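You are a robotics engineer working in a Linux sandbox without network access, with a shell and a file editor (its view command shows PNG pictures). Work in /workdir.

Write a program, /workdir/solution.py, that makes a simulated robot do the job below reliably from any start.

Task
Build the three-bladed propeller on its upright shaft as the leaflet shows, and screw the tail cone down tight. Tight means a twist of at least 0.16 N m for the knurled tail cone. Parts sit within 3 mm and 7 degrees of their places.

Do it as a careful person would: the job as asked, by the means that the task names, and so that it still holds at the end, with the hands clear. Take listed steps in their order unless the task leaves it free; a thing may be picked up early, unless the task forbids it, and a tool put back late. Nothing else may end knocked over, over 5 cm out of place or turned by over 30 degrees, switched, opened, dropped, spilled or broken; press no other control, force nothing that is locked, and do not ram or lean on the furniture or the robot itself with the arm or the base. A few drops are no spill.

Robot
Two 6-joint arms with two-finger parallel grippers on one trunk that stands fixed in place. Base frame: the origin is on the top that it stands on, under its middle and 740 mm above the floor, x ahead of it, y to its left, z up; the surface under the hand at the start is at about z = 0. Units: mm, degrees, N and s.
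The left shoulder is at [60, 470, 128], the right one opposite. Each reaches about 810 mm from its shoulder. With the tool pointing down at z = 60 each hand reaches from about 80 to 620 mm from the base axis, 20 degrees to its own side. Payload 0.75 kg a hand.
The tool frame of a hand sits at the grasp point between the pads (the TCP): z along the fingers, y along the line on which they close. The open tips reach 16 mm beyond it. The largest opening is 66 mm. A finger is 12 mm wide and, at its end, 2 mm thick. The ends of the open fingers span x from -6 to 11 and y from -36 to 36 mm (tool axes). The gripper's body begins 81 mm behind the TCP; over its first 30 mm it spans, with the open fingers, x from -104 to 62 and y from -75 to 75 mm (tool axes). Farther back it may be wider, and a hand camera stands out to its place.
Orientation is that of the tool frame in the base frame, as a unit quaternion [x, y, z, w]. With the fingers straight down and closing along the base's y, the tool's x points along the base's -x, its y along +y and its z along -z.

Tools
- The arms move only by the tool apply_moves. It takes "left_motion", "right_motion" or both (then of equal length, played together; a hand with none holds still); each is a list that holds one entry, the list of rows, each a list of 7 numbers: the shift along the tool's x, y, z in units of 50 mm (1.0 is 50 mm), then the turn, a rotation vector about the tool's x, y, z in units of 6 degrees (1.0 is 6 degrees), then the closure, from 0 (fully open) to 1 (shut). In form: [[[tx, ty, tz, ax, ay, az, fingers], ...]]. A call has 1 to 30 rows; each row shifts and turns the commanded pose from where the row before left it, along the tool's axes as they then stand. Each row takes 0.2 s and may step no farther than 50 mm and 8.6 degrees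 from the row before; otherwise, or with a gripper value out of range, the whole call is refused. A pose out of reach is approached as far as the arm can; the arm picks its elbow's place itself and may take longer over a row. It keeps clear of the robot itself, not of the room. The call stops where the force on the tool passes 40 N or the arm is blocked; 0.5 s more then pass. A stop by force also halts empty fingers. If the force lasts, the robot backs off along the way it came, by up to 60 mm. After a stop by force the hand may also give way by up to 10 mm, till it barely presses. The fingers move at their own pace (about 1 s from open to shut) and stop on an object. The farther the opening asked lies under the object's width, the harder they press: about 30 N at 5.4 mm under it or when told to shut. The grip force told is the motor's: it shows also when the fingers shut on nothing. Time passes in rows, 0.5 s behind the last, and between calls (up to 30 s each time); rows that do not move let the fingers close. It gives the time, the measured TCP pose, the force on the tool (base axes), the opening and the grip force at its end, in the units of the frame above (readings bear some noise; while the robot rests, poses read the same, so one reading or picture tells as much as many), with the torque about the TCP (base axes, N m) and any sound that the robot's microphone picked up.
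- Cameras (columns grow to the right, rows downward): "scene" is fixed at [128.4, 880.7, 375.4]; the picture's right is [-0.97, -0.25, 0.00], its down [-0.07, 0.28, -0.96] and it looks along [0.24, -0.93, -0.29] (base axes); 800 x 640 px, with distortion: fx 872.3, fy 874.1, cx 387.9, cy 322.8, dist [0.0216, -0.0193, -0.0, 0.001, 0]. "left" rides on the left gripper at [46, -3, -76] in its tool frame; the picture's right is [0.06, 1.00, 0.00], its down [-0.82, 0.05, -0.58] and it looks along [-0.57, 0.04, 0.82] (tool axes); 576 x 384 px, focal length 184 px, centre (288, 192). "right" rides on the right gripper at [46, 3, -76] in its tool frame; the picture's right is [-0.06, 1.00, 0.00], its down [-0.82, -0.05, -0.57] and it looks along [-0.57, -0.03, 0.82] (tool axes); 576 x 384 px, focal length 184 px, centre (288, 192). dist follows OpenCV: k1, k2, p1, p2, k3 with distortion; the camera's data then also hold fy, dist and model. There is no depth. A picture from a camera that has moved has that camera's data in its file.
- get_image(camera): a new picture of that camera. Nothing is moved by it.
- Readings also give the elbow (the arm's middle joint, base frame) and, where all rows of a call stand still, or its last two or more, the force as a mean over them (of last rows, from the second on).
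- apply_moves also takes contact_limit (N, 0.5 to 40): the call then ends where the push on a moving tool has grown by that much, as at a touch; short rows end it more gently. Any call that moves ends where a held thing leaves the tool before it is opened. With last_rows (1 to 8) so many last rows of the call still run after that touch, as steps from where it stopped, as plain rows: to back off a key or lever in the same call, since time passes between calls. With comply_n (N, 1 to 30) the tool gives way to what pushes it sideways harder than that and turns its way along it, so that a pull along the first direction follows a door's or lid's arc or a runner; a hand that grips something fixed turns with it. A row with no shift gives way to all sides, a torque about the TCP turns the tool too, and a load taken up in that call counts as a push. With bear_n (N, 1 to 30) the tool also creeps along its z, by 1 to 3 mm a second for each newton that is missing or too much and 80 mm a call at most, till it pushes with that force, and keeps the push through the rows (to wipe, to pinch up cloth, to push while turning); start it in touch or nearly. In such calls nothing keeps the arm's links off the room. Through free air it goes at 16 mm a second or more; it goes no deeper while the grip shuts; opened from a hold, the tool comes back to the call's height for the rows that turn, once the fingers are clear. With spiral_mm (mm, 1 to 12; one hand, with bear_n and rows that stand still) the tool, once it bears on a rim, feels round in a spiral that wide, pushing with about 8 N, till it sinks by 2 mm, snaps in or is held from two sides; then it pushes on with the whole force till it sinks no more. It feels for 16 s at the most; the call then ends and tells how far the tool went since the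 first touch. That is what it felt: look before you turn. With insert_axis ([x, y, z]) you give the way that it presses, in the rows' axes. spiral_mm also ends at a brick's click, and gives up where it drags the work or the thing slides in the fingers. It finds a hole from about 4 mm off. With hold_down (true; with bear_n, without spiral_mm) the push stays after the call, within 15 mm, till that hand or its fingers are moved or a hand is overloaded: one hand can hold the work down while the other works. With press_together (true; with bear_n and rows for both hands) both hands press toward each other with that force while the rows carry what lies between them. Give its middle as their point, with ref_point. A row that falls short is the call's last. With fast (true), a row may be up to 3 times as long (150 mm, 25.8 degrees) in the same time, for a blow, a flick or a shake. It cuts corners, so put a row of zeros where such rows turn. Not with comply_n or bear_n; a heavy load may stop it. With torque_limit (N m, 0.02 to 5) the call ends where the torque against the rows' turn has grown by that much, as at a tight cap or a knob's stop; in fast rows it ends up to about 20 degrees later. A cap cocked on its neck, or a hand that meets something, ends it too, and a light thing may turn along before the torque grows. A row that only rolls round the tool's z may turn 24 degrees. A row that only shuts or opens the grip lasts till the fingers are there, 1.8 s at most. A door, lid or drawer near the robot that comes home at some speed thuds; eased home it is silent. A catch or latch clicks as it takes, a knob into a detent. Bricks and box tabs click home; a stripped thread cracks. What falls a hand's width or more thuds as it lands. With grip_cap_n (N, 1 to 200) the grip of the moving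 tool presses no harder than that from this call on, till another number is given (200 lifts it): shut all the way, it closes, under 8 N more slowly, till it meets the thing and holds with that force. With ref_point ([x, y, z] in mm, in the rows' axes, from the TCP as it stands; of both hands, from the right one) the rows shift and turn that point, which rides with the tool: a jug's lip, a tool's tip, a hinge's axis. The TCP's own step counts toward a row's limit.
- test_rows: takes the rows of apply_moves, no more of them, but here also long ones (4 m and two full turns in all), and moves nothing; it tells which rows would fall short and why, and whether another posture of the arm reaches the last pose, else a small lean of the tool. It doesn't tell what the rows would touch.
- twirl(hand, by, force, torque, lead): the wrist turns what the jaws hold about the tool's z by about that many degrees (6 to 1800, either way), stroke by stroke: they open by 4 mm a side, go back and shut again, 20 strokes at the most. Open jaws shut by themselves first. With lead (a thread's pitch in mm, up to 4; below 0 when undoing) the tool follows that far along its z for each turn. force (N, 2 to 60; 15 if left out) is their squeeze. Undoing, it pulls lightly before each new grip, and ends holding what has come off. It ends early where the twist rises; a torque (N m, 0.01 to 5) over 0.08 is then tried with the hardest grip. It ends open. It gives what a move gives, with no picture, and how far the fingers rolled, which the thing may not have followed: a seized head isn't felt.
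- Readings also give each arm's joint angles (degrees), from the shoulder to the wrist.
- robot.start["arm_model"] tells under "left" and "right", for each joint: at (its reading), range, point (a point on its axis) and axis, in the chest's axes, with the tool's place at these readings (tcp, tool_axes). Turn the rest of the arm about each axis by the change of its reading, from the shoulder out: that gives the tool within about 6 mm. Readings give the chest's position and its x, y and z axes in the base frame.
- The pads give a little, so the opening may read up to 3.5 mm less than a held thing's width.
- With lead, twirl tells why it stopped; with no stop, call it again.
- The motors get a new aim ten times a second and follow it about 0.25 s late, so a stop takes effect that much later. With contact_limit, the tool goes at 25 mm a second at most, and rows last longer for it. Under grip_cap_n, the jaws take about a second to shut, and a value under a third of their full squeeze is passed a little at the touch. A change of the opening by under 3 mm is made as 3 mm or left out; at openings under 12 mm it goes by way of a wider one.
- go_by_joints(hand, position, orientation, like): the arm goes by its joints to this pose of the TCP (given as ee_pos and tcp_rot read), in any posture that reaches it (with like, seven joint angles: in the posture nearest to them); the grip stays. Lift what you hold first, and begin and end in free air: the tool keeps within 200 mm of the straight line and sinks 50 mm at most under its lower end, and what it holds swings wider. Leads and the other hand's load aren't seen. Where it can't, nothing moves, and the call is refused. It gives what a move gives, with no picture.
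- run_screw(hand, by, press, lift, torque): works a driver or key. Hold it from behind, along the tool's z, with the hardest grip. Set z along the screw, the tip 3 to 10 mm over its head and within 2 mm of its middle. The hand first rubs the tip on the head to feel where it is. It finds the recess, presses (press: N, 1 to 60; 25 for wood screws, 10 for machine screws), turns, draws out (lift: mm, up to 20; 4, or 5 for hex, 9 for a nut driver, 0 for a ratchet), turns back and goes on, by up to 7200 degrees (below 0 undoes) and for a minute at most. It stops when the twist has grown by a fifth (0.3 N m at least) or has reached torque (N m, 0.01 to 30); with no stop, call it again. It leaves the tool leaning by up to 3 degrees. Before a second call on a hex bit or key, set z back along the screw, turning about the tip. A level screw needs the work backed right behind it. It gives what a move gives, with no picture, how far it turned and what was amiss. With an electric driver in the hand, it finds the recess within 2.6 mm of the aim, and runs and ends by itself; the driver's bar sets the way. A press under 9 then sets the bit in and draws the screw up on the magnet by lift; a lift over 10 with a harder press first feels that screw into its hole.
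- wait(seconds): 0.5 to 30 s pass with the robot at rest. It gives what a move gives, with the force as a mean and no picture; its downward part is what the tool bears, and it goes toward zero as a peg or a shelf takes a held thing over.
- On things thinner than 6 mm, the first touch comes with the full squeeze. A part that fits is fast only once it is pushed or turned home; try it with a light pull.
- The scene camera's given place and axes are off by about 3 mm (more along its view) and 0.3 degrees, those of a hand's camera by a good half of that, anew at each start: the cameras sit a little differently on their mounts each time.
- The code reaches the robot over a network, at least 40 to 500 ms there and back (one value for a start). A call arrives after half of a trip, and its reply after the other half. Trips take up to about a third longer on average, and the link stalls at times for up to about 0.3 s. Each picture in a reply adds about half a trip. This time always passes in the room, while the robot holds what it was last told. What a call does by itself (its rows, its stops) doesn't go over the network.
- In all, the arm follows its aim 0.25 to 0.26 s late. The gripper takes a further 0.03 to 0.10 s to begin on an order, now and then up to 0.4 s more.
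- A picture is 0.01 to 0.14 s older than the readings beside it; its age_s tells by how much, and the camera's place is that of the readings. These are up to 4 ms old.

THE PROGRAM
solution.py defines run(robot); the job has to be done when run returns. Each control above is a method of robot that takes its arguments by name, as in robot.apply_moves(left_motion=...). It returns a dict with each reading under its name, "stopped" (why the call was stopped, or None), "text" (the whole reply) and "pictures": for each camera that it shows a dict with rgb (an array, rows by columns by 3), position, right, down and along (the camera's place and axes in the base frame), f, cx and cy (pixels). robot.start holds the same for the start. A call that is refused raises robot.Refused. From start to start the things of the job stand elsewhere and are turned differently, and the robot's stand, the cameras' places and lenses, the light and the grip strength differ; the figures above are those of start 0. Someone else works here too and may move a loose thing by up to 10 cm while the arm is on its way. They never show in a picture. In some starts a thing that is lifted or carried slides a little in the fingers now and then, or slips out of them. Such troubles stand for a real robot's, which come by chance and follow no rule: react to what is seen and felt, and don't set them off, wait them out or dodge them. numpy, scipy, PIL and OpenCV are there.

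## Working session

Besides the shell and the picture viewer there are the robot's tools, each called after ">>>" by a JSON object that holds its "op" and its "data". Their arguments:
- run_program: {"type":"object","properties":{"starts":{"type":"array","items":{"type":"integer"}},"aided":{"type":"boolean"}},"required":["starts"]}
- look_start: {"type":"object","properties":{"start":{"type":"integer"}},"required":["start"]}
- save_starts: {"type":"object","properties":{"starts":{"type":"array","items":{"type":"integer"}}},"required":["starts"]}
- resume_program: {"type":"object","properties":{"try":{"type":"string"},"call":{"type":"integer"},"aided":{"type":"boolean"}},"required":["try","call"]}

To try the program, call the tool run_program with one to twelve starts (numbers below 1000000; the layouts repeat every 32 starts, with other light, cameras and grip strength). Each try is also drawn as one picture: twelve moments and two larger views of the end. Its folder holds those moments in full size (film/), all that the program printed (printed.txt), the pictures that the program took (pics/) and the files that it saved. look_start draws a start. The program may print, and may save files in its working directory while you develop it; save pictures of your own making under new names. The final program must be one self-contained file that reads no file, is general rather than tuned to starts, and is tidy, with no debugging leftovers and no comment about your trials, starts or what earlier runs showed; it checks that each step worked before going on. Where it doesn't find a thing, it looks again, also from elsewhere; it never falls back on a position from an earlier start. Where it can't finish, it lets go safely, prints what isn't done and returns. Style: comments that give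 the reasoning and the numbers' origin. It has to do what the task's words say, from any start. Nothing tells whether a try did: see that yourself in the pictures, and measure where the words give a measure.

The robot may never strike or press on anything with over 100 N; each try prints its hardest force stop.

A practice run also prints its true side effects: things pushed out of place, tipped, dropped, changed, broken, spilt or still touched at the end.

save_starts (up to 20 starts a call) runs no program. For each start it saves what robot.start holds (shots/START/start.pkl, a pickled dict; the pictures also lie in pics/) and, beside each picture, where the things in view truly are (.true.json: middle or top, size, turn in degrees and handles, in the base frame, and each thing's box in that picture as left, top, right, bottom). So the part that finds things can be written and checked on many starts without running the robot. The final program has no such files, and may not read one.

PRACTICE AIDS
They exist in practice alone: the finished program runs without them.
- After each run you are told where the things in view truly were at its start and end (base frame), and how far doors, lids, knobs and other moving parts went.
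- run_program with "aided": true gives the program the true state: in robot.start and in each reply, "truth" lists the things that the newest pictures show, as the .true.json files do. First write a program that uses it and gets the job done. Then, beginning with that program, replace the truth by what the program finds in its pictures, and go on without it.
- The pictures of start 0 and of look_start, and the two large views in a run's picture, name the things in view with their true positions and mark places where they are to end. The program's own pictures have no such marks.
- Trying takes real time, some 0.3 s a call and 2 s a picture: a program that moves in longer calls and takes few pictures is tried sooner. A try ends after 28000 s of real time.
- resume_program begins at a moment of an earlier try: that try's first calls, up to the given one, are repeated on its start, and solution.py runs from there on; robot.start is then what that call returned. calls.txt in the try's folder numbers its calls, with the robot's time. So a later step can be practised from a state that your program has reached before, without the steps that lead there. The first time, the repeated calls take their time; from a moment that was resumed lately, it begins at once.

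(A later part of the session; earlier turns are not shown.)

```bash
cd /workdir; cmp solution.py bak/solution_049.py && echo same; ls runs/051_start213 runs/051_start213/film runs/051_start213/pics | head -100; cat runs/051_start213/printed.txt
```

```text
same
runs/051_start213:
calls.txt
film
film.png
pics
printed.txt
solution.py

runs/051_start213/film:
00_0s.png
01_26s.png
02_77s.png
03_112s.png
04_162s.png
05_203s.png
06_269s.png
07_371s.png
08_477s.png
09_636s.png
10_809s.png
11_1015s.png

runs/051_start213/pics:
000_left.json
000_left.png
000_right.json
000_right.png
000_scene.json
000_scene.png
004_left.json
004_left.png
006_left.json
006_left.png
008_left.json
008_left.png
011_left.json
011_left.png
013_left.json
013_left.png
015_left.json
015_left.png
019_right.json
019_right.png
021_right.json
021_right.png
024_right.json
024_right.png
026_right.json
026_right.png
028_right.json
028_right.png
031_right.json
031_right.png
036_left.json
036_left.png
039_left.json
039_left.png
043_left.json
043_left.png
047_left.json
047_left.png
051_left.json
051_left.png
061_left.json
061_left.png
063_left.json
063_left.png
065_left.json
065_left.png
068_left.json
068_left.png
070_left.json
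070_left.png
072_left.json
072_left.png
075_left.json
075_left.png
077_left.json
077_left.png
079_left.json
079_left.png
083_right.json
083_right.png
085_right.json
085_right.png
088_right.json
088_right.png
090_right.json
090_right.png
092_right.json
092_right.png
095_right.json
095_right.png
100_left.json
100_left.png
102_left.json
102_left.png
108_right.json
108_right.png
110_right.json
Starting over on a part: stopped in row 9 (left hand): the held thing left the tool
Starting over on a part: the bearing is not where it was
Starting over on a part: no bearing is to be seen
Starting over on a part: the bearing is not where it was
Starting over on a part: the bearing is not where it was
Starting over on a part: the bearing is not where it was
Starting over on a part: no bearing is to be seen
Starting over on a part: no bearing is to be seen
Starting over on a part: no bearing is to be seen
Starting over on a part: no bearing is to be seen
Starting over on a part: no bearing is to be seen
Starting over on a part: no bearing is to be seen
Starting over on a part: no bearing is to be seen
Starting over on a part: no bearing is to be seen
Given up: too many tries for the bearing. Not done: bearing, washer, dowelled half, vane, toothed half, cone
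```

```bash
cd /workdir; wc -l src/*.py; cat src/d_bench.py
```

```text
   289 src/a_geom.py
   345 src/b_vision.py
   392 src/c_arm.py
   241 src/d_bench.py
   246 src/d_plan.py
   285 src/e_job.py
   151 src/f_work.py
   459 src/g_build.py
  2408 total
# ---------------------------------------------------------------------- the work place

class Part:
    def __init__(self, kind, pose, score=0.):
        self.kind, self.pose, self.score = kind, pose, score
        self.fitted = False  # on the shaft or a dowel
        self.home = False  # seen to sit there as it should
        self.in_hand = None  # its pose in the tool's axes while it is held
        self.anchor = None  # the same, as it was when taken or after its last slide
        self.mishaps = []  # the arm and its pose at each pick that failed

    @property
    def shape(self):
        return SHAPES[self.kind]

    @property
    def middle(self):
        return carry(self.pose, self.shape.middle)

    @property
    def upturned(self):
        return self.kind in UPTURNED and self.pose[2, 2] < -.75

    @property
    def ways(self):
        return (UPTURNED if self.upturned else GRIPS)[self.kind]


def rim(xs, ys, heights):
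    corners = box(xs, ys, (0,))[[0, 1, 3, 2]]
    line = np.vstack([np.linspace(a, b, int(length(b - a) / 4))
                      for a, b in zip(corners, np.roll(corners, 1, 0))])
    return np.vstack([line + (0, 0, z) for z in heights])


BOARD_EDGE = rim(BOARD_X, BOARD_Y, (BOARD_TOP,))
BLOCK_POINTS = np.vstack([rim(*[(-BLOCK_HALF, BLOCK_HALF)] * 2, (BLOCK_TOP, 25)),
                          STEELWORK.skin()])
STAND_POINTS = STANDS.skin(3)
# The trunk and the pedestals of the arms, as far out as test_rows keeps a hand from them.
ROBOT_POINTS = np.vstack([
    lathe([(60, 10), (60, 30), (60, 50), (50, 70), (45, 90), (40, 110), (30, 140)], 40),
    *(lathe([(118, 10), (118, 35), (112, 60), (100, 85), (82, 105), (70, 130), (70, 170)],
            48, at[:2]) for at in SHOULDERS.values())])
HAND_PLANES = np.array([np.resize(planes_of(solid), (12, 4))
                        for solid in (*finger_solids(0), *BODY)])
AROUND_BLOCK = Shape([box(*[(-BLOCK_HALF - 10, BLOCK_HALF + 10)] * 2, (0, BLOCK_TOP + 4))],
                     step=50)
SILL = 592  # from the board's middle, as it is first found, to the window sill on the right


class Bench:
    """What is known of the table: the board, the block, the leaflet and the parts."""

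    def __init__(self):
        # Until they are seen: where they would be most in the way.
        self.board = self.block = shift(300, 80)
        self.sill = 80 - SILL
        self.leaflet = np.array([0, 460.])  # its foot is at x = slope * y + offset
        self.parts = []

    @property
    def stack(self):
        return [part for part in self.parts if part.fitted]

    def ground(self, points, inset=0, stands=False):
        """The height of what is fixed under each point."""
        x, y, _ = np.moveaxis(carry(invert(self.board), points), -1, 0)
        tops = [(BOARD_TOP, np.maximum(abs(x - np.mean(BOARD_X)) - np.ptp(BOARD_X) / 2,
                                       abs(y) - BOARD_Y[1])),
                (BLOCK_TOP, abs(carry(invert(self.block), points)[..., :2]).max(-1) - BLOCK_HALF)]
        if stands:
            tops += [(24, np.maximum(abs(x - px) - 11, abs(y - py) - 9)) for px, py in PEGS]
            tops += [(18, np.hypot(x - RING[0], y - RING[1]) - 18),
                     (20, np.hypot(x - WASHER_POST[0], y - WASHER_POST[1]) - 8)]
        return np.max([top * (outside < -inset) for top, outside in tops], 0)

    def before_leaflet(self, points):
        """The distance of each point in front of the leaflet's face."""
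        x, y, z = np.moveaxis(points, -1, 0)
        return (np.polyval(self.leaflet, y) + z * LEAFLET_RUN / LEAFLET_TOP - x) * .89

    def let_down(self, kind, pose):
        """The pose lowered or raised till the part touches what is under it."""
        points = carry(pose, SKINS[kind][::3])
        return shift(z=(self.ground(points, 1.5, True) - points[:, 2]).max()) @ pose

    def obstacles(self, but=(), rims=True):
        """Points on everything that stands up from the flat tops."""
        return np.vstack([carry(self.block, BLOCK_POINTS), carry(self.board, STAND_POINTS),
                          ROBOT_POINTS, *[carry(self.board, BOARD_EDGE)] * rims,
                          *(carry(p.pose, SKINS[p.kind]) for p in self.parts
                            if p not in but and p.in_hand is None)])

    def headroom(self, poses, half):
        """The hand's clearance from the flat tops and the leaflet. A fingertip that
        grazes a top does no harm on an arm this soft, so that counts 3 mm more."""
        corners = carry(poses, np.vstack([*both(finger_solids(half)), *BODY]))
        return np.minimum(corners[..., 2] - self.ground(corners) + 3,
                          self.before_leaflet(corners) - 2).min(-1)

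    @staticmethod
    def elbowroom(pose, half, points):
        """The hand's clearance from these points, up to 30 mm."""
        local = carry(invert(pose), points)
        local[:, 1] = abs(local[:, 1])
        local = local[(local[:, 2] < 46) & (local[:, 1] < 110) & (abs(local[:, 0] + 30) < 130)]
        planes = HAND_PLANES.copy()
        planes[:2, :, 3] -= planes[:2, :, 1] * half
        return (planes[..., :3] @ local.T + planes[..., 3:]).max(1).min(initial=30)

    def room(self, poses, half, points):
        return np.minimum(self.headroom(poses, half),
                          [self.elbowroom(pose, half, points) for pose in poses])

    def strain(self, arm, joints):
        """A cost that grows toward the ends of the joints' ranges; infinite beyond them."""
        waist, shoulder, elbow, twist, pitch, roll = np.moveaxis(joints, -1, 0)
        base = SHOULDERS[arm.side]
        # A nearly straight elbow loses its hold on the reach, a straight wrist on the roll.
        cost = (ramp(elbow, 50, 24) ** 2 * 12 + ramp(elbow, 140, 165) ** 2 * 6
                + ramp(pitch, 108, 122) ** 2 * 4 + ramp(pitch, 35, 15) ** 2 * 4
                + ramp(abs(roll), 150, 169) ** 2 * 4 + (twist / 70) ** 2)
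        valid = ((24 < elbow) & (elbow < 165) & (15 < pitch) & (pitch < 122)
                 & (abs(roll) < 169) & (abs(twist) < 110) & (shoulder < 65))
        valid &= (length((joints[..., None, :] - arm.barred) / (10, 10, 6, 20, 15, 40)) > 1).all(-1)
        # The robot refuses to bring the forearm within some 100 mm of its trunk.
        reach = length((links(arm.side, joints)[3, ..., :3, 3] - base)[..., :2])
        way = np.stack([np.cos(waist * DEG), np.sin(waist * DEG)], -1)
        nearest = np.clip(-way @ base[:2], 0, reach)
        valid &= length(base[:2] + way * nearest[..., None]) > 110
        if arm.side == 'right':  # leaning back swings the upper arm's top toward the sill
            lean = UPPER_ARM[2] * np.sin(shoulder * DEG) - 25
            valid &= base[1] + lean * np.sin(waist * DEG) - 40 * np.cos(waist * DEG) > self.sill
        return np.where(valid, cost, np.inf)

    def landmarks(self, view):
        """The big shapes to be sought in a view; the two plainest come first."""
        block = [(BLOCK, self.block)]
        return [Target(view, BOARD, self.board, ('wood', 'green'), block),
                Target(view, BLOCK, self.block, ('blue', 'not blue'), [(STEELWORK, self.block)]),
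                Target(view, STEELWORK, self.block, ('not blue', 'blue')),
                Target(view, STANDS, self.board, None, block),
                Target(view, BOARD_RIM, self.board, None, block)]

    @staticmethod
    def find_block(views):
        """The rough pose of the one blue square of the block's size; None if there is none."""
        grid = np.stack(np.mgrid[60:560:4, -400:400:4, BLOCK_TOP:BLOCK_TOP + 1], -1)[:, :, 0]
        blue = cv2.blur(mosaic(views, 'blue', grid), (28, 28))
        if blue.max() < .35:  # the propeller hides up to half of it
            return None
        return shift(*grid[blue > blue.max() - .02].mean(0)[:2])

    def move_block(self, pose):
        for part in self.stack:
            part.pose = pose @ invert(self.block) @ part.pose
        self.block = pose

    def follow_block(self, view):
        """The block stands loose on the board, and a hand on the shaft can shove it. So the
        view is laid on the board alone, to see whether the block then shows elsewhere."""
        outline, block, steelwork, *fixtures = self.landmarks(view)
        about, blurs = self.block[:3, 3], (6, 4, 2.5, 1.5, 1, .7)
        prior, shove = spread(2, 2, 1.5, .4, .4, .4), spread(4, 4, 0, 0, 0, 3)
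        step, _, information = fit([outline, *fixtures], about, prior, blurs)
        doubt = np.linalg.inv(information + np.linalg.inv(prior)) + Drift.PLAY
        block.pose = steelwork.pose = nudge(self.block, step)
        step, share, _ = fit([block, steelwork], about, doubt + shove, blurs)
        step = shove @ np.linalg.solve(doubt + shove, step)
        # Mere misfits reach 7 times their doubt; a shove of 2 mm and 2 degrees gives 16.
        if share > .4 and step @ np.linalg.solve(doubt, step) > 10 ** 2:
            self.move_block(nudge(self.block, step))

    def follow_board(self, views):
        """Finds the block wherever it is now, and whether the board has gone along."""
        rough = self.find_block(views)
        if rough is None:
            raise Trouble('the blue block is not to be seen')

        def fitted(shape, pose, *sides):
            step, share, _ = fit([Target(view, shape, pose, sides) for view in views], pose[:3, 3],
                                 spread(10, 10, .01, .01, .01, 5), (9, 6, 4, 2.5, 1.5, 1))
            return share, nudge(pose, step)

        block = best_of(fitted(BLOCK, rough @ turn(2, heading), 'blue', 'not blue')
                        for heading in range(-30, 31, 10))[1]
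        board = best_of(fitted(BOARD, pose, 'wood', 'green')
                        for pose in (self.board, block @ invert(self.block) @ self.board))[1]
        for part in self.parts:
            if not part.fitted and self.ground(part.middle) > 0:
                part.pose = board @ invert(self.board) @ part.pose
        self.board = board
        self.move_block(block)

    def stray_area(self, view):
        """The area (square mm) that tells that the board has been moved: blue beside the
        block, and the green table where the board should be."""
        grid = np.stack(np.mgrid[-200:201:4, -268:269:4, BOARD_TOP:BOARD_TOP + 1], -1)
        points = carry(self.board, grid.reshape(-1, 3))
        rays = view.eye - points
        # Far or slanting rays would strike too far from where they seem to.
        points = points[view.shows(points) & (length(rays) < np.minimum(350, 2.4 * rays[:, 2]))]
        if not len(points):
            return 0
        back, pixels = invert(self.block), view.project(points)
        beside = ~AROUND_BLOCK.hides(carry(back, points), carry(back, view.eye))
        blue = (sample(view.colour('blue'), pixels) > .8) & beside
        green = (sample(view.colour('green'), pixels) > .8) & (self.ground(points, 10) > 0)
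        return 16 * (blue | green).sum()

    def find_leaflet(self, views):
        """Fits a line to the foot of the leaflet, where white paper begins. If none shows,
        the hands go on keeping clear of any place where it could stand."""
        x, y = self.board[:2, 3]
        grid = np.stack(np.mgrid[x + 155:x + 300:2, y - 280:y + 340:10, 0:1], -1)[:, :, 0]
        paper = cv2.blur(mosaic(views, 'steel', grid), (1, 7)) > .5
        foot = grid[paper.argmax(0), np.arange(paper.shape[1])][paper.sum(0) > 12]
        if len(foot) > 10:
            slopes = np.tan(np.arange(-12, 12.1, .5) * DEG)
            offsets = foot[:, 0] - np.outer(slopes, foot[:, 1])
            middles = np.median(offsets, 1)
            best = np.minimum(abs(offsets - middles[:, None]), 5).sum(1).argmin()
            self.leaflet = np.array([slopes[best], middles[best] - 1])

    def cover_leaflet(self, view):
        """Masks the leaflet, whose drawings have the parts' colours."""
        pixels = np.stack(np.meshgrid(*map(np.arange, view.free.shape[::-1])), -1)
        view.free &= self.before_leaflet(view.on_level(pixels, 0)) > 0


def mosaic(views, colour, grid):
    """A colour's share at each point of a level grid, as a mean over the views."""
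    total, weight = 0, 1e-6
    for view in views:
        pixels, depth = view.project(grid), view.depth(grid)
        share = sample(view.free, pixels) * (depth > 50) * (300 / length(grid - view.eye)) ** 4
        total, weight = total + share * sample(view.colour(colour), pixels), weight + share
    return np.float32(total / weight)
```

View /workdir/runs/051_start213/film.png

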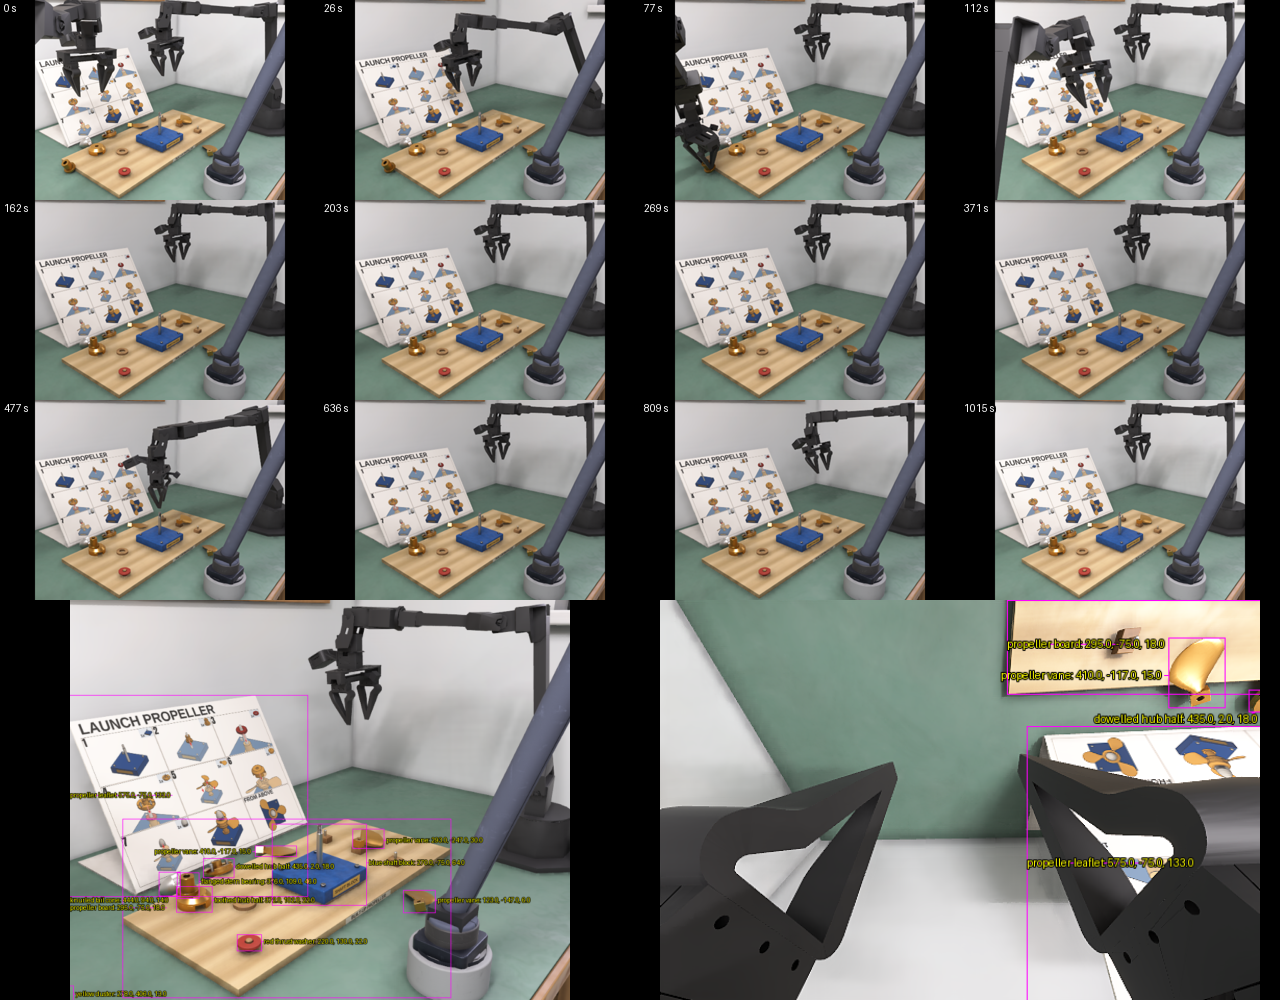

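```bash
cd /workdir; cat src/d_plan.py src/e_job.py
```

```text
# ---------------------------------------------------------------------------- planning

class Grips:
    """The ways to hold one kind of part, as tool poses in its axes.

    The fingertips reach one of the depths beyond the point at height z on the part's
    axis; the shallower ones hold less well. The hand spins about that axis, tilts about
    the closing line and may come from another side. half is half the width held. A part
    that the pads straighten as they shut can be approached askew by one of the slants.
    Each degree beyond the first of the tilts costs tilt_cost.
    """

    def __init__(self, half, z, depths, spins, tilts, symmetries, sides=(0,), slants=(0,),
                 axis=TIP_MIDDLE, tilt_cost=0):
        ways = list(itertools.product(depths, spins, tilts, sides))
        self.half, self.point, self.symmetries = half, (0, 0, z), symmetries
        self.poses = np.array([shift(z=z) @ turn(0, side) @ turn(2, spin) @ turn(1, tilt) @ DOWN
                               @ shift(-TIP_MIDDLE if tilt else -axis, 0, depth - TIP)
                               for depth, spin, tilt, side in ways])
        self.costs = np.array([.8 * (depths[0] - depth) + tilt_cost * abs(tilt - tilts[0])
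                               for depth, _, tilt, _ in ways])
        self.approaches = np.concatenate([symmetries @ turn(0, slant) for slant in slants])
        self.approach_costs = np.repeat((np.array(slants) / 11) ** 2, len(symmetries))


ROUND, THIRDS = turn(2, np.arange(0, 360, 10)), turn(2, (0, 120, 240))
GRIPS = {
    'bearing': Grips(10.9, 18, (7, 3), (0,), range(-110, 111, 10), ROUND),
    'washer': Grips(16, 2, (6.5, 4, 1.5), (0,), range(-40, 41, 10), ROUND),
    'dowelled half': Grips(26, 7, (4.5,), range(0, 120, 10), range(-30, 31, 10), THIRDS),
    # Deeper fingers would land on the hub beside the root. From the side, the root can
    # only be taken to a better place.
    'vane': Grips(8, 0, (1.4, -2.2), (0, 180), range(-30, 31, 10), turn(0, (0, 180)),
                  sides=(0, 90), slants=(0, -12, 12, -24, 24)),
    # The fingers have to come down between the blades.
    'toothed half': Grips(26, 10, (6,), (2, 62), range(-30, 31, 10), THIRDS),
    # The cone is screwed on about the tool's z, so its axis has to lie there.
    'cone': Grips(16, 8.5, (6, 2.5), (0,), range(-130, 131, 10), ROUND, axis=.5),
}
GRIPS['vane'].costs += GRIPS['vane'].poses[:, 0, 0] > 0  # the blade would hide the hub
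# A part that has fallen upside down is taken with the hand leaning as far as its housing
# lets it, some 42 degrees, and then left with the hand leaning far the other way.
FROM_BELOW = range(-130, -181, -5)
UPTURNED = {
    'bearing': Grips(16, 2.5, (6,), (0,), FROM_BELOW, ROUND, tilt_cost=.1),
    'dowelled half': Grips(26, 7, (4.5,), range(0, 120, 15), FROM_BELOW, THIRDS, tilt_cost=.4),
    'toothed half': Grips(26, 10, (5,), range(0, 120, 15), FROM_BELOW, THIRDS, tilt_cost=.4),
}
# How parts rest on a flat top when they don't stand.
LYING = {'vane': turn(1, 9) @ turn(0, -16), 'bearing': turn(1, 103), 'cone': turn(1, 106)}
SPARE, NARROW = 6.5, 3  # the gap between an open finger and the part; where room is short
BACK_OFF = 45  # the hand pauses this far before a part, which its camera then sees well
DETOUR = 5  # the cost of setting a part down and taking it anew


def tightness(room):
    """The cost of having only this much room (mm) around the hand. The soft arm gives way
    to what it brushes, so that is left as a last resort."""
    return np.where(room > -2, 6 * ramp(room, 8, 1) ** 2 + 24 * ramp(room, 1, -2), np.inf)


def opening(bench, part, pose, points):
    """The cost of getting the fingers round a part between these points, and the gap
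    that they should leave on either side of it."""
    options = []
    for spare, cost in ((SPARE, 0), (NARROW, 2)):
        if not options or options[0][0] > cost:
            room = bench.elbowroom(pose, part.ways.half + spare, points)
            options.append((cost + tightness(room), spare))
    return min(options)


def rate(bench, arm, part, places, grips=None, rise=0, extras=0, seated=False):
    """For each grip, the least cost of holding the part at one of the places, and that
    place. rise is how far the part has to come down to it; without, it is picked there."""
    ways = part.ways
    grips = ways.poses if grips is None else grips
    poses = places[None] @ grips[:, None]
    lean = angle_between(poses[..., :3, 2], -UP)
    costs = np.where(lean < 62, (lean / 33) ** 2 + extras, np.inf)
    some = poses[np.isfinite(costs)]
    joints = arm.joints_at(some)
    away = arm.joints_at(shift(z=rise) @ some if rise else some @ shift(z=-BACK_OFF))
    strain = np.maximum(bench.strain(arm, joints), bench.strain(arm, away))
    strain[abs(joints - away).max(-1) > 40] = np.inf  # the wrist would flip on the way
    winding = abs(joints[:, 5] - arm.joints[5]) / 400  # tips the scales between equals
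    costs[np.isfinite(costs)] += (strain + winding
                                  + tightness(bench.headroom(some, ways.half + SPARE)))
    points = bench.obstacles(but=[part, *(bench.stack if seated else ())])
    points = points[length(points - places[0, :3, 3]) < 260]
    best, chosen = np.full(len(grips), np.inf), np.zeros(len(grips), int)
    for i, row in enumerate(costs):
        for j in np.argsort(row):
            if row[j] >= best[i]:
                break
            cost = row[j] + opening(bench, part, poses[i, j], points)[0]
            if cost < best[i]:
                best[i], chosen[i] = cost, j
    return best, places[chosen]


def rate_seats(bench, arm, part, seats, grips=None):
    ways = part.ways
    places = np.concatenate([seat @ ways.symmetries for seat in seats])
    rise = SHAFT_TOP + 12 - seats[0][2, 3]
    costs, places = rate(bench, arm, part, places, grips, rise, seated=True)
    if part.kind == 'cone':
        grips = ways.poses if grips is None else grips
        costs[angle_between(grips[:, :3, 2], -UP) > 9] = np.inf
    return costs, places


def rate_rest(bench, arm, part, rest, grips=None):
    """Rates setting the part down at a resting pose. Let go within 25 degrees of
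    upright, the cone and the bearing right themselves: they topple only beyond 48. A
    vane that is let go on the edge of its blade falls flat."""
    symmetries = part.ways.symmetries
    axis, leans = 1, (0,)
    if part.kind in ('cone', 'bearing') and rest[2, 2] > .99:
        leans = (0, -8, 8, -16, 16, -24, 24)
    elif part.kind == 'vane':
        axis, leans = 0, (0, -20, 20, -40)
    places = np.concatenate([shift(z=16 * abs(np.sin(lean * DEG))) @ rest @ symmetries
                             @ turn(axis, lean) for lean in leans])
    extras = np.repeat((np.array(leans) / 14) ** 2, len(symmetries))
    return rate(bench, arm, part, places, grips, 40, extras)


def free_spots(bench, part):
    """Two free spots that both arms reach, and one that is handy for each arm. Near the
    block they are best, as the camera finds its landmarks there."""
    grid = np.stack(np.mgrid[110:480:10, -300:301:10, 0:1], -1).reshape(-1, 3).astype(float)
    radius = 50 if part.kind == 'vane' else 32
    under = bench.ground(grid[:, None] + lathe([(radius, 0)], 12))
    room = np.minimum(KDTree(bench.obstacles([part], rims=False)[:, :2]).query(grid[:, :2])[0],
                      bench.before_leaflet(grid) - 60) - radius
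    room[(np.ptp(under, axis=1) > 0) | (under[:, 0] > BOARD_TOP) | (room < 4)
         | (abs(grid[:, 1] - bench.board[1, 3]) > BOARD_Y[1])] = -np.inf
    reaches = [length((grid - at)[:, :2]) for at in SHOULDERS.values()]
    shared = np.maximum(np.max(reaches, 0) - 520, 0)
    remote = np.maximum(length(grid - bench.block[:3, 3]) - 140, 0)
    spots = []
    for stretch in (shared, shared, *(abs(reach - 430) for reach in reaches)):
        worth = np.minimum(room, 35) - stretch / 3 - remote / 4
        if np.isfinite(worth.max()):
            spots.append(grid[worth.argmax()])
            room[length(grid - spots[-1]) < 60] = -np.inf
    if not spots:
        raise Trouble(f'there is no room to set the {part.kind} down')
    return spots


def resting_places(bench, part, attitudes=None):
    """Poses in which the part can be left; by default those in which it lies still."""
    if attitudes is None:
        attitudes = [np.eye(4)] * (part.kind != 'vane')
        if 'half' in part.kind:
            attitudes = turn(2, (0, 30, 60, 90))
        elif part.kind in LYING:
            attitudes += [turn(2, heading) @ LYING[part.kind] for heading in range(0, 360, 30)]
    return [bench.let_down(part.kind, shift(*spot - carry(A, part.shape.middle)) @ A)
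            for spot in free_spots(bench, part) for A in attitudes]


class Plan:
    """An arm takes a part with a grip, which is the tool's pose in the part's axes."""

    def __init__(self, cost, arm, part, grip):
        self.cost, self.arm, self.part, self.grip = cost, arm, part, grip

    @property
    def goal(self):
        return self.part.pose @ self.grip


class Planner:
    """Finds the cheapest way of a part to a seat. Where no one grip does it all, the part
    is handed to the other arm, turned or stood up by way of one or two rests."""

    def __init__(self, bench, arms, part, seats):
        self.bench, self.arms, self.part, self.seats = bench, arms, part, seats

    def picking(self, pose):
        """Per arm and grip: the cost of picking the part up, and the tool's pose for it."""
        ways = self.part.ways
        costs, places = zip(*(rate(self.bench, arm, self.part, pose @ ways.approaches,
                                   extras=ways.approach_costs) for arm in self.arms))
        return np.array(costs) + ways.costs, np.array(places) @ ways.poses

    def seating(self):
        return np.array([rate_seats(self.bench, arm, self.part, self.seats)[0]
                         for arm in self.arms])

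    def detours(self):
        """The rests, the cost from each on, and per rest, arm and grip the cost by way of it."""
        rests = resting_places(self.bench, self.part)
        picks = np.array([self.picking(rest)[0] for rest in rests])
        puts = DETOUR + np.array([[rate_rest(self.bench, arm, self.part, rest)[0]
                                   for arm in self.arms] for rest in rests])
        onward = (picks + self.seating).min((1, 2))
        onward = np.minimum(onward, (picks + (puts + onward[:, None, None]).min(0)).min((1, 2)))
        return rests, onward, puts + onward[:, None, None]

    def pick(self, arms):
        """The best way for one of these arms to take the part from where it lies."""
        first, goals = self.picking(self.part.pose)
        first[[arm not in arms for arm in self.arms]] = np.inf
        for arm, goal in self.part.mishaps:  # a way like one that has failed costs more
            which = self.arms.index(arm)
            apart = length(goals[which, :, :3, 1:3] - goal[:3, 1:3]).sum(1)
            first[which] += 4 * np.exp(-(apart / .4) ** 2)
        totals = first if self.part.upturned else first + self.seating
        if totals.min() > DETOUR + 2 and np.isfinite(first.min()) and not self.part.upturned:
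            totals = np.minimum(totals, first + self.detours[2].min(0))
        which, grip = np.unravel_index(totals.argmin(), totals.shape)
        return Plan(totals.min(), self.arms[which], self.part,
                    invert(self.part.pose) @ goals[which, grip])

    def allowed_pick(self, arm):
        """The arm's best way that the robot allows, or None."""
        for _ in range(12):
            plan = self.pick([arm])
            if not np.isfinite(plan.cost):
                break
            if arm.allowed(plan.goal):
                return plan
        return None

    def rest(self, arm):
        """Where the arm should leave the part that it holds; None if it can seat it."""
        grip = invert(self.part.in_hand)[None]
        seating = rate_seats(self.bench, arm, self.part, self.seats, grip)[0][0]
        if seating < DETOUR + 4:
            return None
        rests, onward, _ = self.detours
        costs = DETOUR + np.minimum(onward, 100) + [
            rate_rest(self.bench, arm, self.part, rest, grip)[0][0] for rest in rests]
        if seating <= costs.min() + 3 and np.isfinite(seating):
            return None
        if not np.isfinite(costs.min()):
            raise Trouble(f'no way to set the {self.part.kind} down')
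        return rests[costs.argmin()]


# ------------------------------------------------------------------- moving and seeing

# Tool places (x, distance from the middle line, pitch) from which the camera covers the
# table in three strips; it sees little more than 30 degrees fore and aft.
SURVEY = np.array([(420, 270, -10), (420, 80, -10), (330, 70, 0), (250, 60, 20),
                   (290, 220, 28), (360, 270, 5)])
# Added to those in turn while a part stays missing, to look behind things and farther out.
OTHER_SURVEYS = ((0, 0, 0), (20, 70, 8), (-40, 25, 5), (30, 160, 0))
SURVEY_HEIGHT = 200
PARKED = (444, 402, 230)
# How far the shoulder lifts and the elbow folds to take the hand over what is in its way.
ARCS = ((0, 0), (4, 0), (8, 0), (12, 3), (18, 6), (24, 12), (32, 20))
STOCK = {'bearing': 1, 'washer': 1, 'dowelled half': 1, 'vane': 3, 'toothed half': 1,
         'cone': 1}  # in the leaflet's order


class Scout:
    """Moves the hands about the table and keeps track of what lies on it."""

    def __init__(self, robot):
        self.bench = Bench()
        self.arms = [Arm(robot, side) for side in SHOULDERS]
        self.disproved = []  # kinds and places at which a close look found nothing
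        self.stray_limit = 1000  # square mm; see Bench.stray_area

    def travel(self, arm, joints):
        """Goes to these joint angles by the lowest arc that keeps clear of everything. A
        steep one first goes straight up, and comes straight down at the end."""
        points = self.bench.obstacles()
        start, load, best = arm.joints, arm.load, None
        if load is not None:
            bounds = box(*zip(load.shape.hull.min(0), load.shape.hull.max(0)))
            load_planes = planes_of(carry(load.in_hand, bounds))
        t = np.linspace(0, 1, 26)[:, None]
        for (lift, fold), steep in itertools.product(ARCS, (0, .2)):
            arc = np.minimum(1, 5 * np.minimum(t, 1 - t)) * (0, -lift, fold, 0, 0, 0)
            path = start + ramp(t, steep, 1 - steep) * (joints - start) + arc
            poses = nudge(tool_pose(arm.side, path), arm.drift.error(path))
            room = self.bench.room(poses, arm.half, points)
            if load is not None:
                corners = carry(poses @ load.in_hand, load.shape.hull)
                room = np.minimum.reduce([
                    room, (corners[..., 2] - self.bench.ground(corners)).min(1),
                    self.bench.before_leaflet(corners).min(1),
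                    [(carry(invert(T), points) @ load_planes[:, :3].T
                      + load_planes[:, 3]).max(1).min() for T in poses]])
            # The arm sags and lags by over a centimetre on its way, less near the ends.
            away = np.minimum(*(length(poses[:, :3, 3] - poses[end, :3, 3]) for end in (0, -1)))
            spare = (room - np.minimum(20, min(room[0], room[-1], 10) - 1 + away / 4)).min()
            if best is None or spare > best[0]:
                best = spare, path, poses
            if spare >= 0:
                break
        _, path, poses = best
        steps = np.array([gap(a, b) for a, b in zip(poses, poses[1:])])
        rows = np.r_[0, np.maximum(length(steps[:, :3]) / 30, length(steps[:, 3:]) / 7).cumsum()]
        at = np.linspace(0, rows[-1], int(rows[-1]) + 2)[1:]
        arm.play = np.zeros(6)
        arm.drive(np.array([np.interp(at, rows, q) for q in path.T]).T)
        arm.catch_up()

    def go(self, arm, pose):
        self.travel(arm, arm.joints_at(pose))

    def park(self, arm):
        x, y, z = PARKED
        place = shift(x, y * np.sign(SHOULDERS[arm.side][1]), z)
        if length(arm.read[:3, 3] - place[:3, 3]) > 30:
            self.travel(arm, joints_for(arm.side, place @ DOWN))

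    def make_way(self, arm):
        """Only one hand is over the table at a time."""
        for other in self.arms:
            if other is not arm:
                self.park(other)

    def sweep(self, arm, take, offset):
        """Takes pictures of the arm's half of the table."""
        pictures = []
        self.make_way(arm)
        if arm.load is None:
            arm.grip(WIDEST)
        for x, y, pitch in SURVEY + offset:
            place = shift(x, y * np.sign(SHOULDERS[arm.side][1]), SURVEY_HEIGHT)
            self.travel(arm, joints_for(arm.side, place @ DOWN @ turn(1, pitch)))
            pictures.append(take(arm))
        return pictures

    def first_survey(self):
        """Calibrates both cameras and finds the board, the leaflet and the parts."""
        for offset in OTHER_SURVEYS:
            pictures = {arm: self.sweep(arm, Arm.picture, offset) for arm in self.arms}
            for arm in self.arms:
                arm.calibrate(pictures[arm])
            block = Bench.find_block([arm.view(p) for arm in self.arms for p in pictures[arm]])
            if block is not None:
                break
        else:
            raise Trouble('the blue block is not to be seen')
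        self.bench.board = self.bench.block = block
        self.bench.sill = block[1, 3] - SILL
        views = []
        for arm in self.arms:
            self.balance(arm, pictures[arm])
            own = [arm.view(p) for p in pictures[arm]]
            # The views nearest the block go first, while the drift is still unknown.
            for view in sorted(own, key=lambda v: length(v.eye - block[:3, 3])):
                arm.locate(view, self.bench.landmarks(view))
            views += own
        self.bench.find_leaflet(views)
        for view in views:
            self.bench.cover_leaflet(view)
        self.take_stock(views)

    def balance(self, arm, pictures):
        """Sets the camera's colour balance by the board's wood."""
        grid = np.stack(np.mgrid[-80:130:6, -250:250:6, BOARD_TOP:BOARD_TOP + 1], -1)
        points = carry(self.bench.board, grid.reshape(-1, 3))
        wood = []
        for view in map(arm.view, pictures):
            pixels = sample(view.raw, view.project(points))[view.shows(points)]
            wood.append(pixels[pixels.max(1) < 250] + 1.)
        wood = np.concatenate(wood)
        arm.gain = np.exp((.17, 0, -.3) - np.median(np.log(wood / wood[:, 1:2]), 0))

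    def survey(self, number):
        """Finds the loose parts anew, from other places for each number."""
        offset = OTHER_SURVEYS[number % len(OTHER_SURVEYS)]
        arms = sorted(self.arms, key=lambda arm: abs(arm.read[1, 3]))  # the nearer one first
        self.take_stock([view for arm in arms for view in self.sweep(arm, self.look, offset)])

    def spots(self, views, colour):
        """Places where several square centimetres have a part's colour, largest first."""
        found = []
        for view in views:
            mask = np.uint8(view.colour(colour) > .5) & view.free
            if colour == 'brass':  # sheen would cut a blade in two
                mask = cv2.morphologyEx(mask, cv2.MORPH_CLOSE, np.ones((9, 9), np.uint8))
            mask = cv2.morphologyEx(mask, cv2.MORPH_OPEN, np.ones((4, 4), np.uint8))
            _, _, stats, centres = cv2.connectedComponentsWithStats(mask)
            for pixels, centre in zip(stats[1:, cv2.CC_STAT_AREA], centres[1:]):
                spot = view.on_level(centre, self.bench.ground(view.on_level(centre, 20)) + 12)
                area = pixels * (view.depth(spot) / view.focal) ** 2
                on_robot = length((ROBOT_POINTS - spot)[:, :2]).min() < 20 or spot[0] < 50
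                if (100 < area < 6000 and length(spot - view.eye) < 420 and not on_robot
                        and self.bench.before_leaflet(spot) > 0):
                    found.append((area, spot))
        spots = []
        for _, spot in sorted(found, key=lambda f: -f[0]):
            if all(length(spot - other) > 25 for other in spots):
                spots.append(spot)
        return spots

    def take_stock(self, views):
        """Tells the loose parts apart and shares the places out among them."""
        before, parts = self.bench.parts, self.bench.stack
        wanted = [k for k in STOCK if sum(p.kind == k for p in parts) < STOCK[k]]
        for view in views:
            view.cover(STEELWORK.solids, self.bench.block)
            for part in parts:
                view.cover(part.shape.solids, part.pose, 3)
        guesses = []
        for colour in dict.fromkeys(COLOURS[kind] for kind in wanted):
            for spot in self.spots(views, colour)[:10]:
                around = spot + box((-25, 0, 25), (-25, 0, 25), (0,))
                near = sorted((v for v in views if v.shows(around).sum() > 3),
                              key=lambda v: length(spot - v.eye) / v.shows(around).mean() ** 2)
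                for kind in wanted:
                    if near and COLOURS[kind] == colour:
                        score, pose = recognise(near[:3], kind, spot, self.bench.let_down)
                        guess = Part(kind, pose, score)
                        guess.score -= .2 * sum(k == kind and length(at - guess.middle) < 25
                                                for k, at in self.disproved)
                        guesses.append(guess)
        for guess in sorted(guesses, key=lambda g: -g.score):
            if (sum(p.kind == guess.kind for p in parts) < STOCK[guess.kind]
                    and guess.score > CONVINCING[guess.kind] - .2
                    and all(length(p.middle - guess.middle) > 26 for p in parts)):
                guess.mishaps = [mishap for p in before for mishap in p.mishaps
                                 if p.kind == guess.kind and length(p.middle - guess.middle) < 25]
                parts.append(guess)
        self.bench.parts = parts

    def look(self, arm):
        """A picture that also corrects the hand's pose."""
        view = arm.view(arm.picture())
        free, tool = view.free, view.pose @ invert(arm.mount)
        for part in self.bench.parts:
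            if part.in_hand is None or part is arm.load:
                view.cover(part.shape.solids,
                           part.pose if part.in_hand is None else tool @ part.in_hand, 3)
        self.bench.cover_leaflet(view)
        if self.bench.stray_area(view) > self.stray_limit:
            self.seek_board(arm)
            raise Trouble('the board is not where it was')
        if self.bench.stack and length((view.eye - self.bench.block[:3, 3])[:2]) < 130:
            self.bench.follow_block(view)
        arm.locate(view, self.bench.landmarks(view))
        view.free = free
        if arm.load is None:  # a held part may show in front of the leaflet
            self.bench.cover_leaflet(view)
        return view

    def seek_board(self, arm):
        """Goes straight up, as the shaft may now be anywhere, and looks for the block."""
        before = self.bench.block
        if arm.pose[2, 3] < SURVEY_HEIGHT - 10:
            arm.line(shift(z=SURVEY_HEIGHT - arm.pose[2, 3]) @ arm.pose, 10)
        self.bench.follow_board([arm.view(p) for p in self.sweep(arm, Arm.picture, 0)])
        if length(gap(before, self.bench.block)) < 5:  # something else has those colours
            self.stray_limit *= 2

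    def rate_lookouts(self, arm, poses):
        room = self.bench.room(poses, arm.half, self.bench.obstacles())
        return self.bench.strain(arm, arm.joints_at(poses)) + tightness(room - 12)

    def look_around(self, arm, pose, count=1):
        """Views from the pose and from count places beside it. Those tell depth, and the
        lower ones look in at 40 degrees, from where the hub's teeth show."""
        offsets = ((75, 0, 5), (0, 100, -5), (0, -100, -5), (0, 70, -40), (0, -70, -40))
        asides = np.array([pose @ shift(*offset) for offset in offsets])
        costs = self.rate_lookouts(arm, asides) + (0, 0, 0, 5, 5)
        views = []
        for place in [asides[i] for i in costs.argsort()[:count] if costs[i] < np.inf] + [pose]:
            self.go(arm, place)
            views.insert(0, self.look(arm))
        return views

    def look_at(self, point, count, side=None):
        """Close views of a point, by the arm that gets there with the most ease. side is
        the heading that the hand should then have, if it can."""
        ways = list(itertools.product(range(0, 360, 30), (0, 20, 40), (55, 90, 140)))
        poses = np.array([shift(*point) @ turn(2, heading) @ turn(1, -lean) @ DOWN
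                          @ shift(z=-distance) for heading, lean, distance in ways])
        costs = np.array([self.rate_lookouts(arm, poses)
                          + length(arm.joints_at(poses) - arm.joints) / 80
                          + length(arm.pose[:3, 3] - point) / 100 for arm in self.arms])
        costs += [lean / 30 + distance / 25 for _, lean, distance in ways]
        if side is not None:
            costs += [abs((heading - side + 180) % 360 - 180) / 15 for heading, _, _ in ways]
        if not np.isfinite(costs.min()):
            raise Trouble('a part lies where no hand gets near it')
        which, way = np.unravel_index(costs.argmin(), costs.shape)
        self.make_way(self.arms[which])
        self.arms[which].grip(WIDEST)
        return self.look_around(self.arms[which], poses[way], count)

    def sight(self, part, views):
        """Measures anew how a loose part lies."""
        kind = part.kind

        def fitted(step):
            pose, share = refine(views, kind, shift(*step) @ part.pose, spread(2, 2, 2, 6, 6, 6))
            return merit(views, kind, pose, share, self.bench.let_down), pose

        # A cone that mirrors the table can escape the stencils.
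        steps = (-8, 0, 8) if kind == 'cone' else (0,)
        score, pose = best_of([*map(fitted, box(steps, steps, (0,))),
                               recognise(views, kind, part.middle, self.bench.let_down)])
        if score < CONVINCING[kind]:
            self.disproved.append((kind, part.middle))
            raise Trouble(f'the {kind} is not where it was')
        if kind == 'cone' and angle_between(pose[:3, 2], UP) < 10:
            # From above it barely shows, so it helps to know that it stands flat.
            pose, _ = refine(views, kind, self.bench.let_down(kind, shift(*pose[:3, 3])),
                             spread(2, 2, .3, .3, .3, .1))
        part.pose, part.score = pose, score

    def gauge(self, arm, pressed=False):
        """Measures how the held part sits in the fingers, where it may slide and pivot."""
        part, view = arm.load, self.look(arm)
        if arm.half < part.ways.half - 3:
            raise Trouble(f'the {part.kind} has slipped')
        least = .6 * min(part.score, CONVINCING[part.kind])
        pose, view.pose = view.pose, arm.mount
        blockers = [(STEELWORK, arm.mount @ invert(pose) @ self.bench.block)]
        part.in_hand, part.score, part.anchor = find_in_hand(
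            view, part.kind, part.anchor, part.ways.point, arm.pose[2, :3], pressed, blockers)
        view.pose = pose
        # No slide or pivot explains the picture, and it isn't that the shaft hides the part.
        if part.score < least and not (pressed or part.fitted):
            raise Trouble(f'the {part.kind} hangs askew in the fingers')
        return view
```

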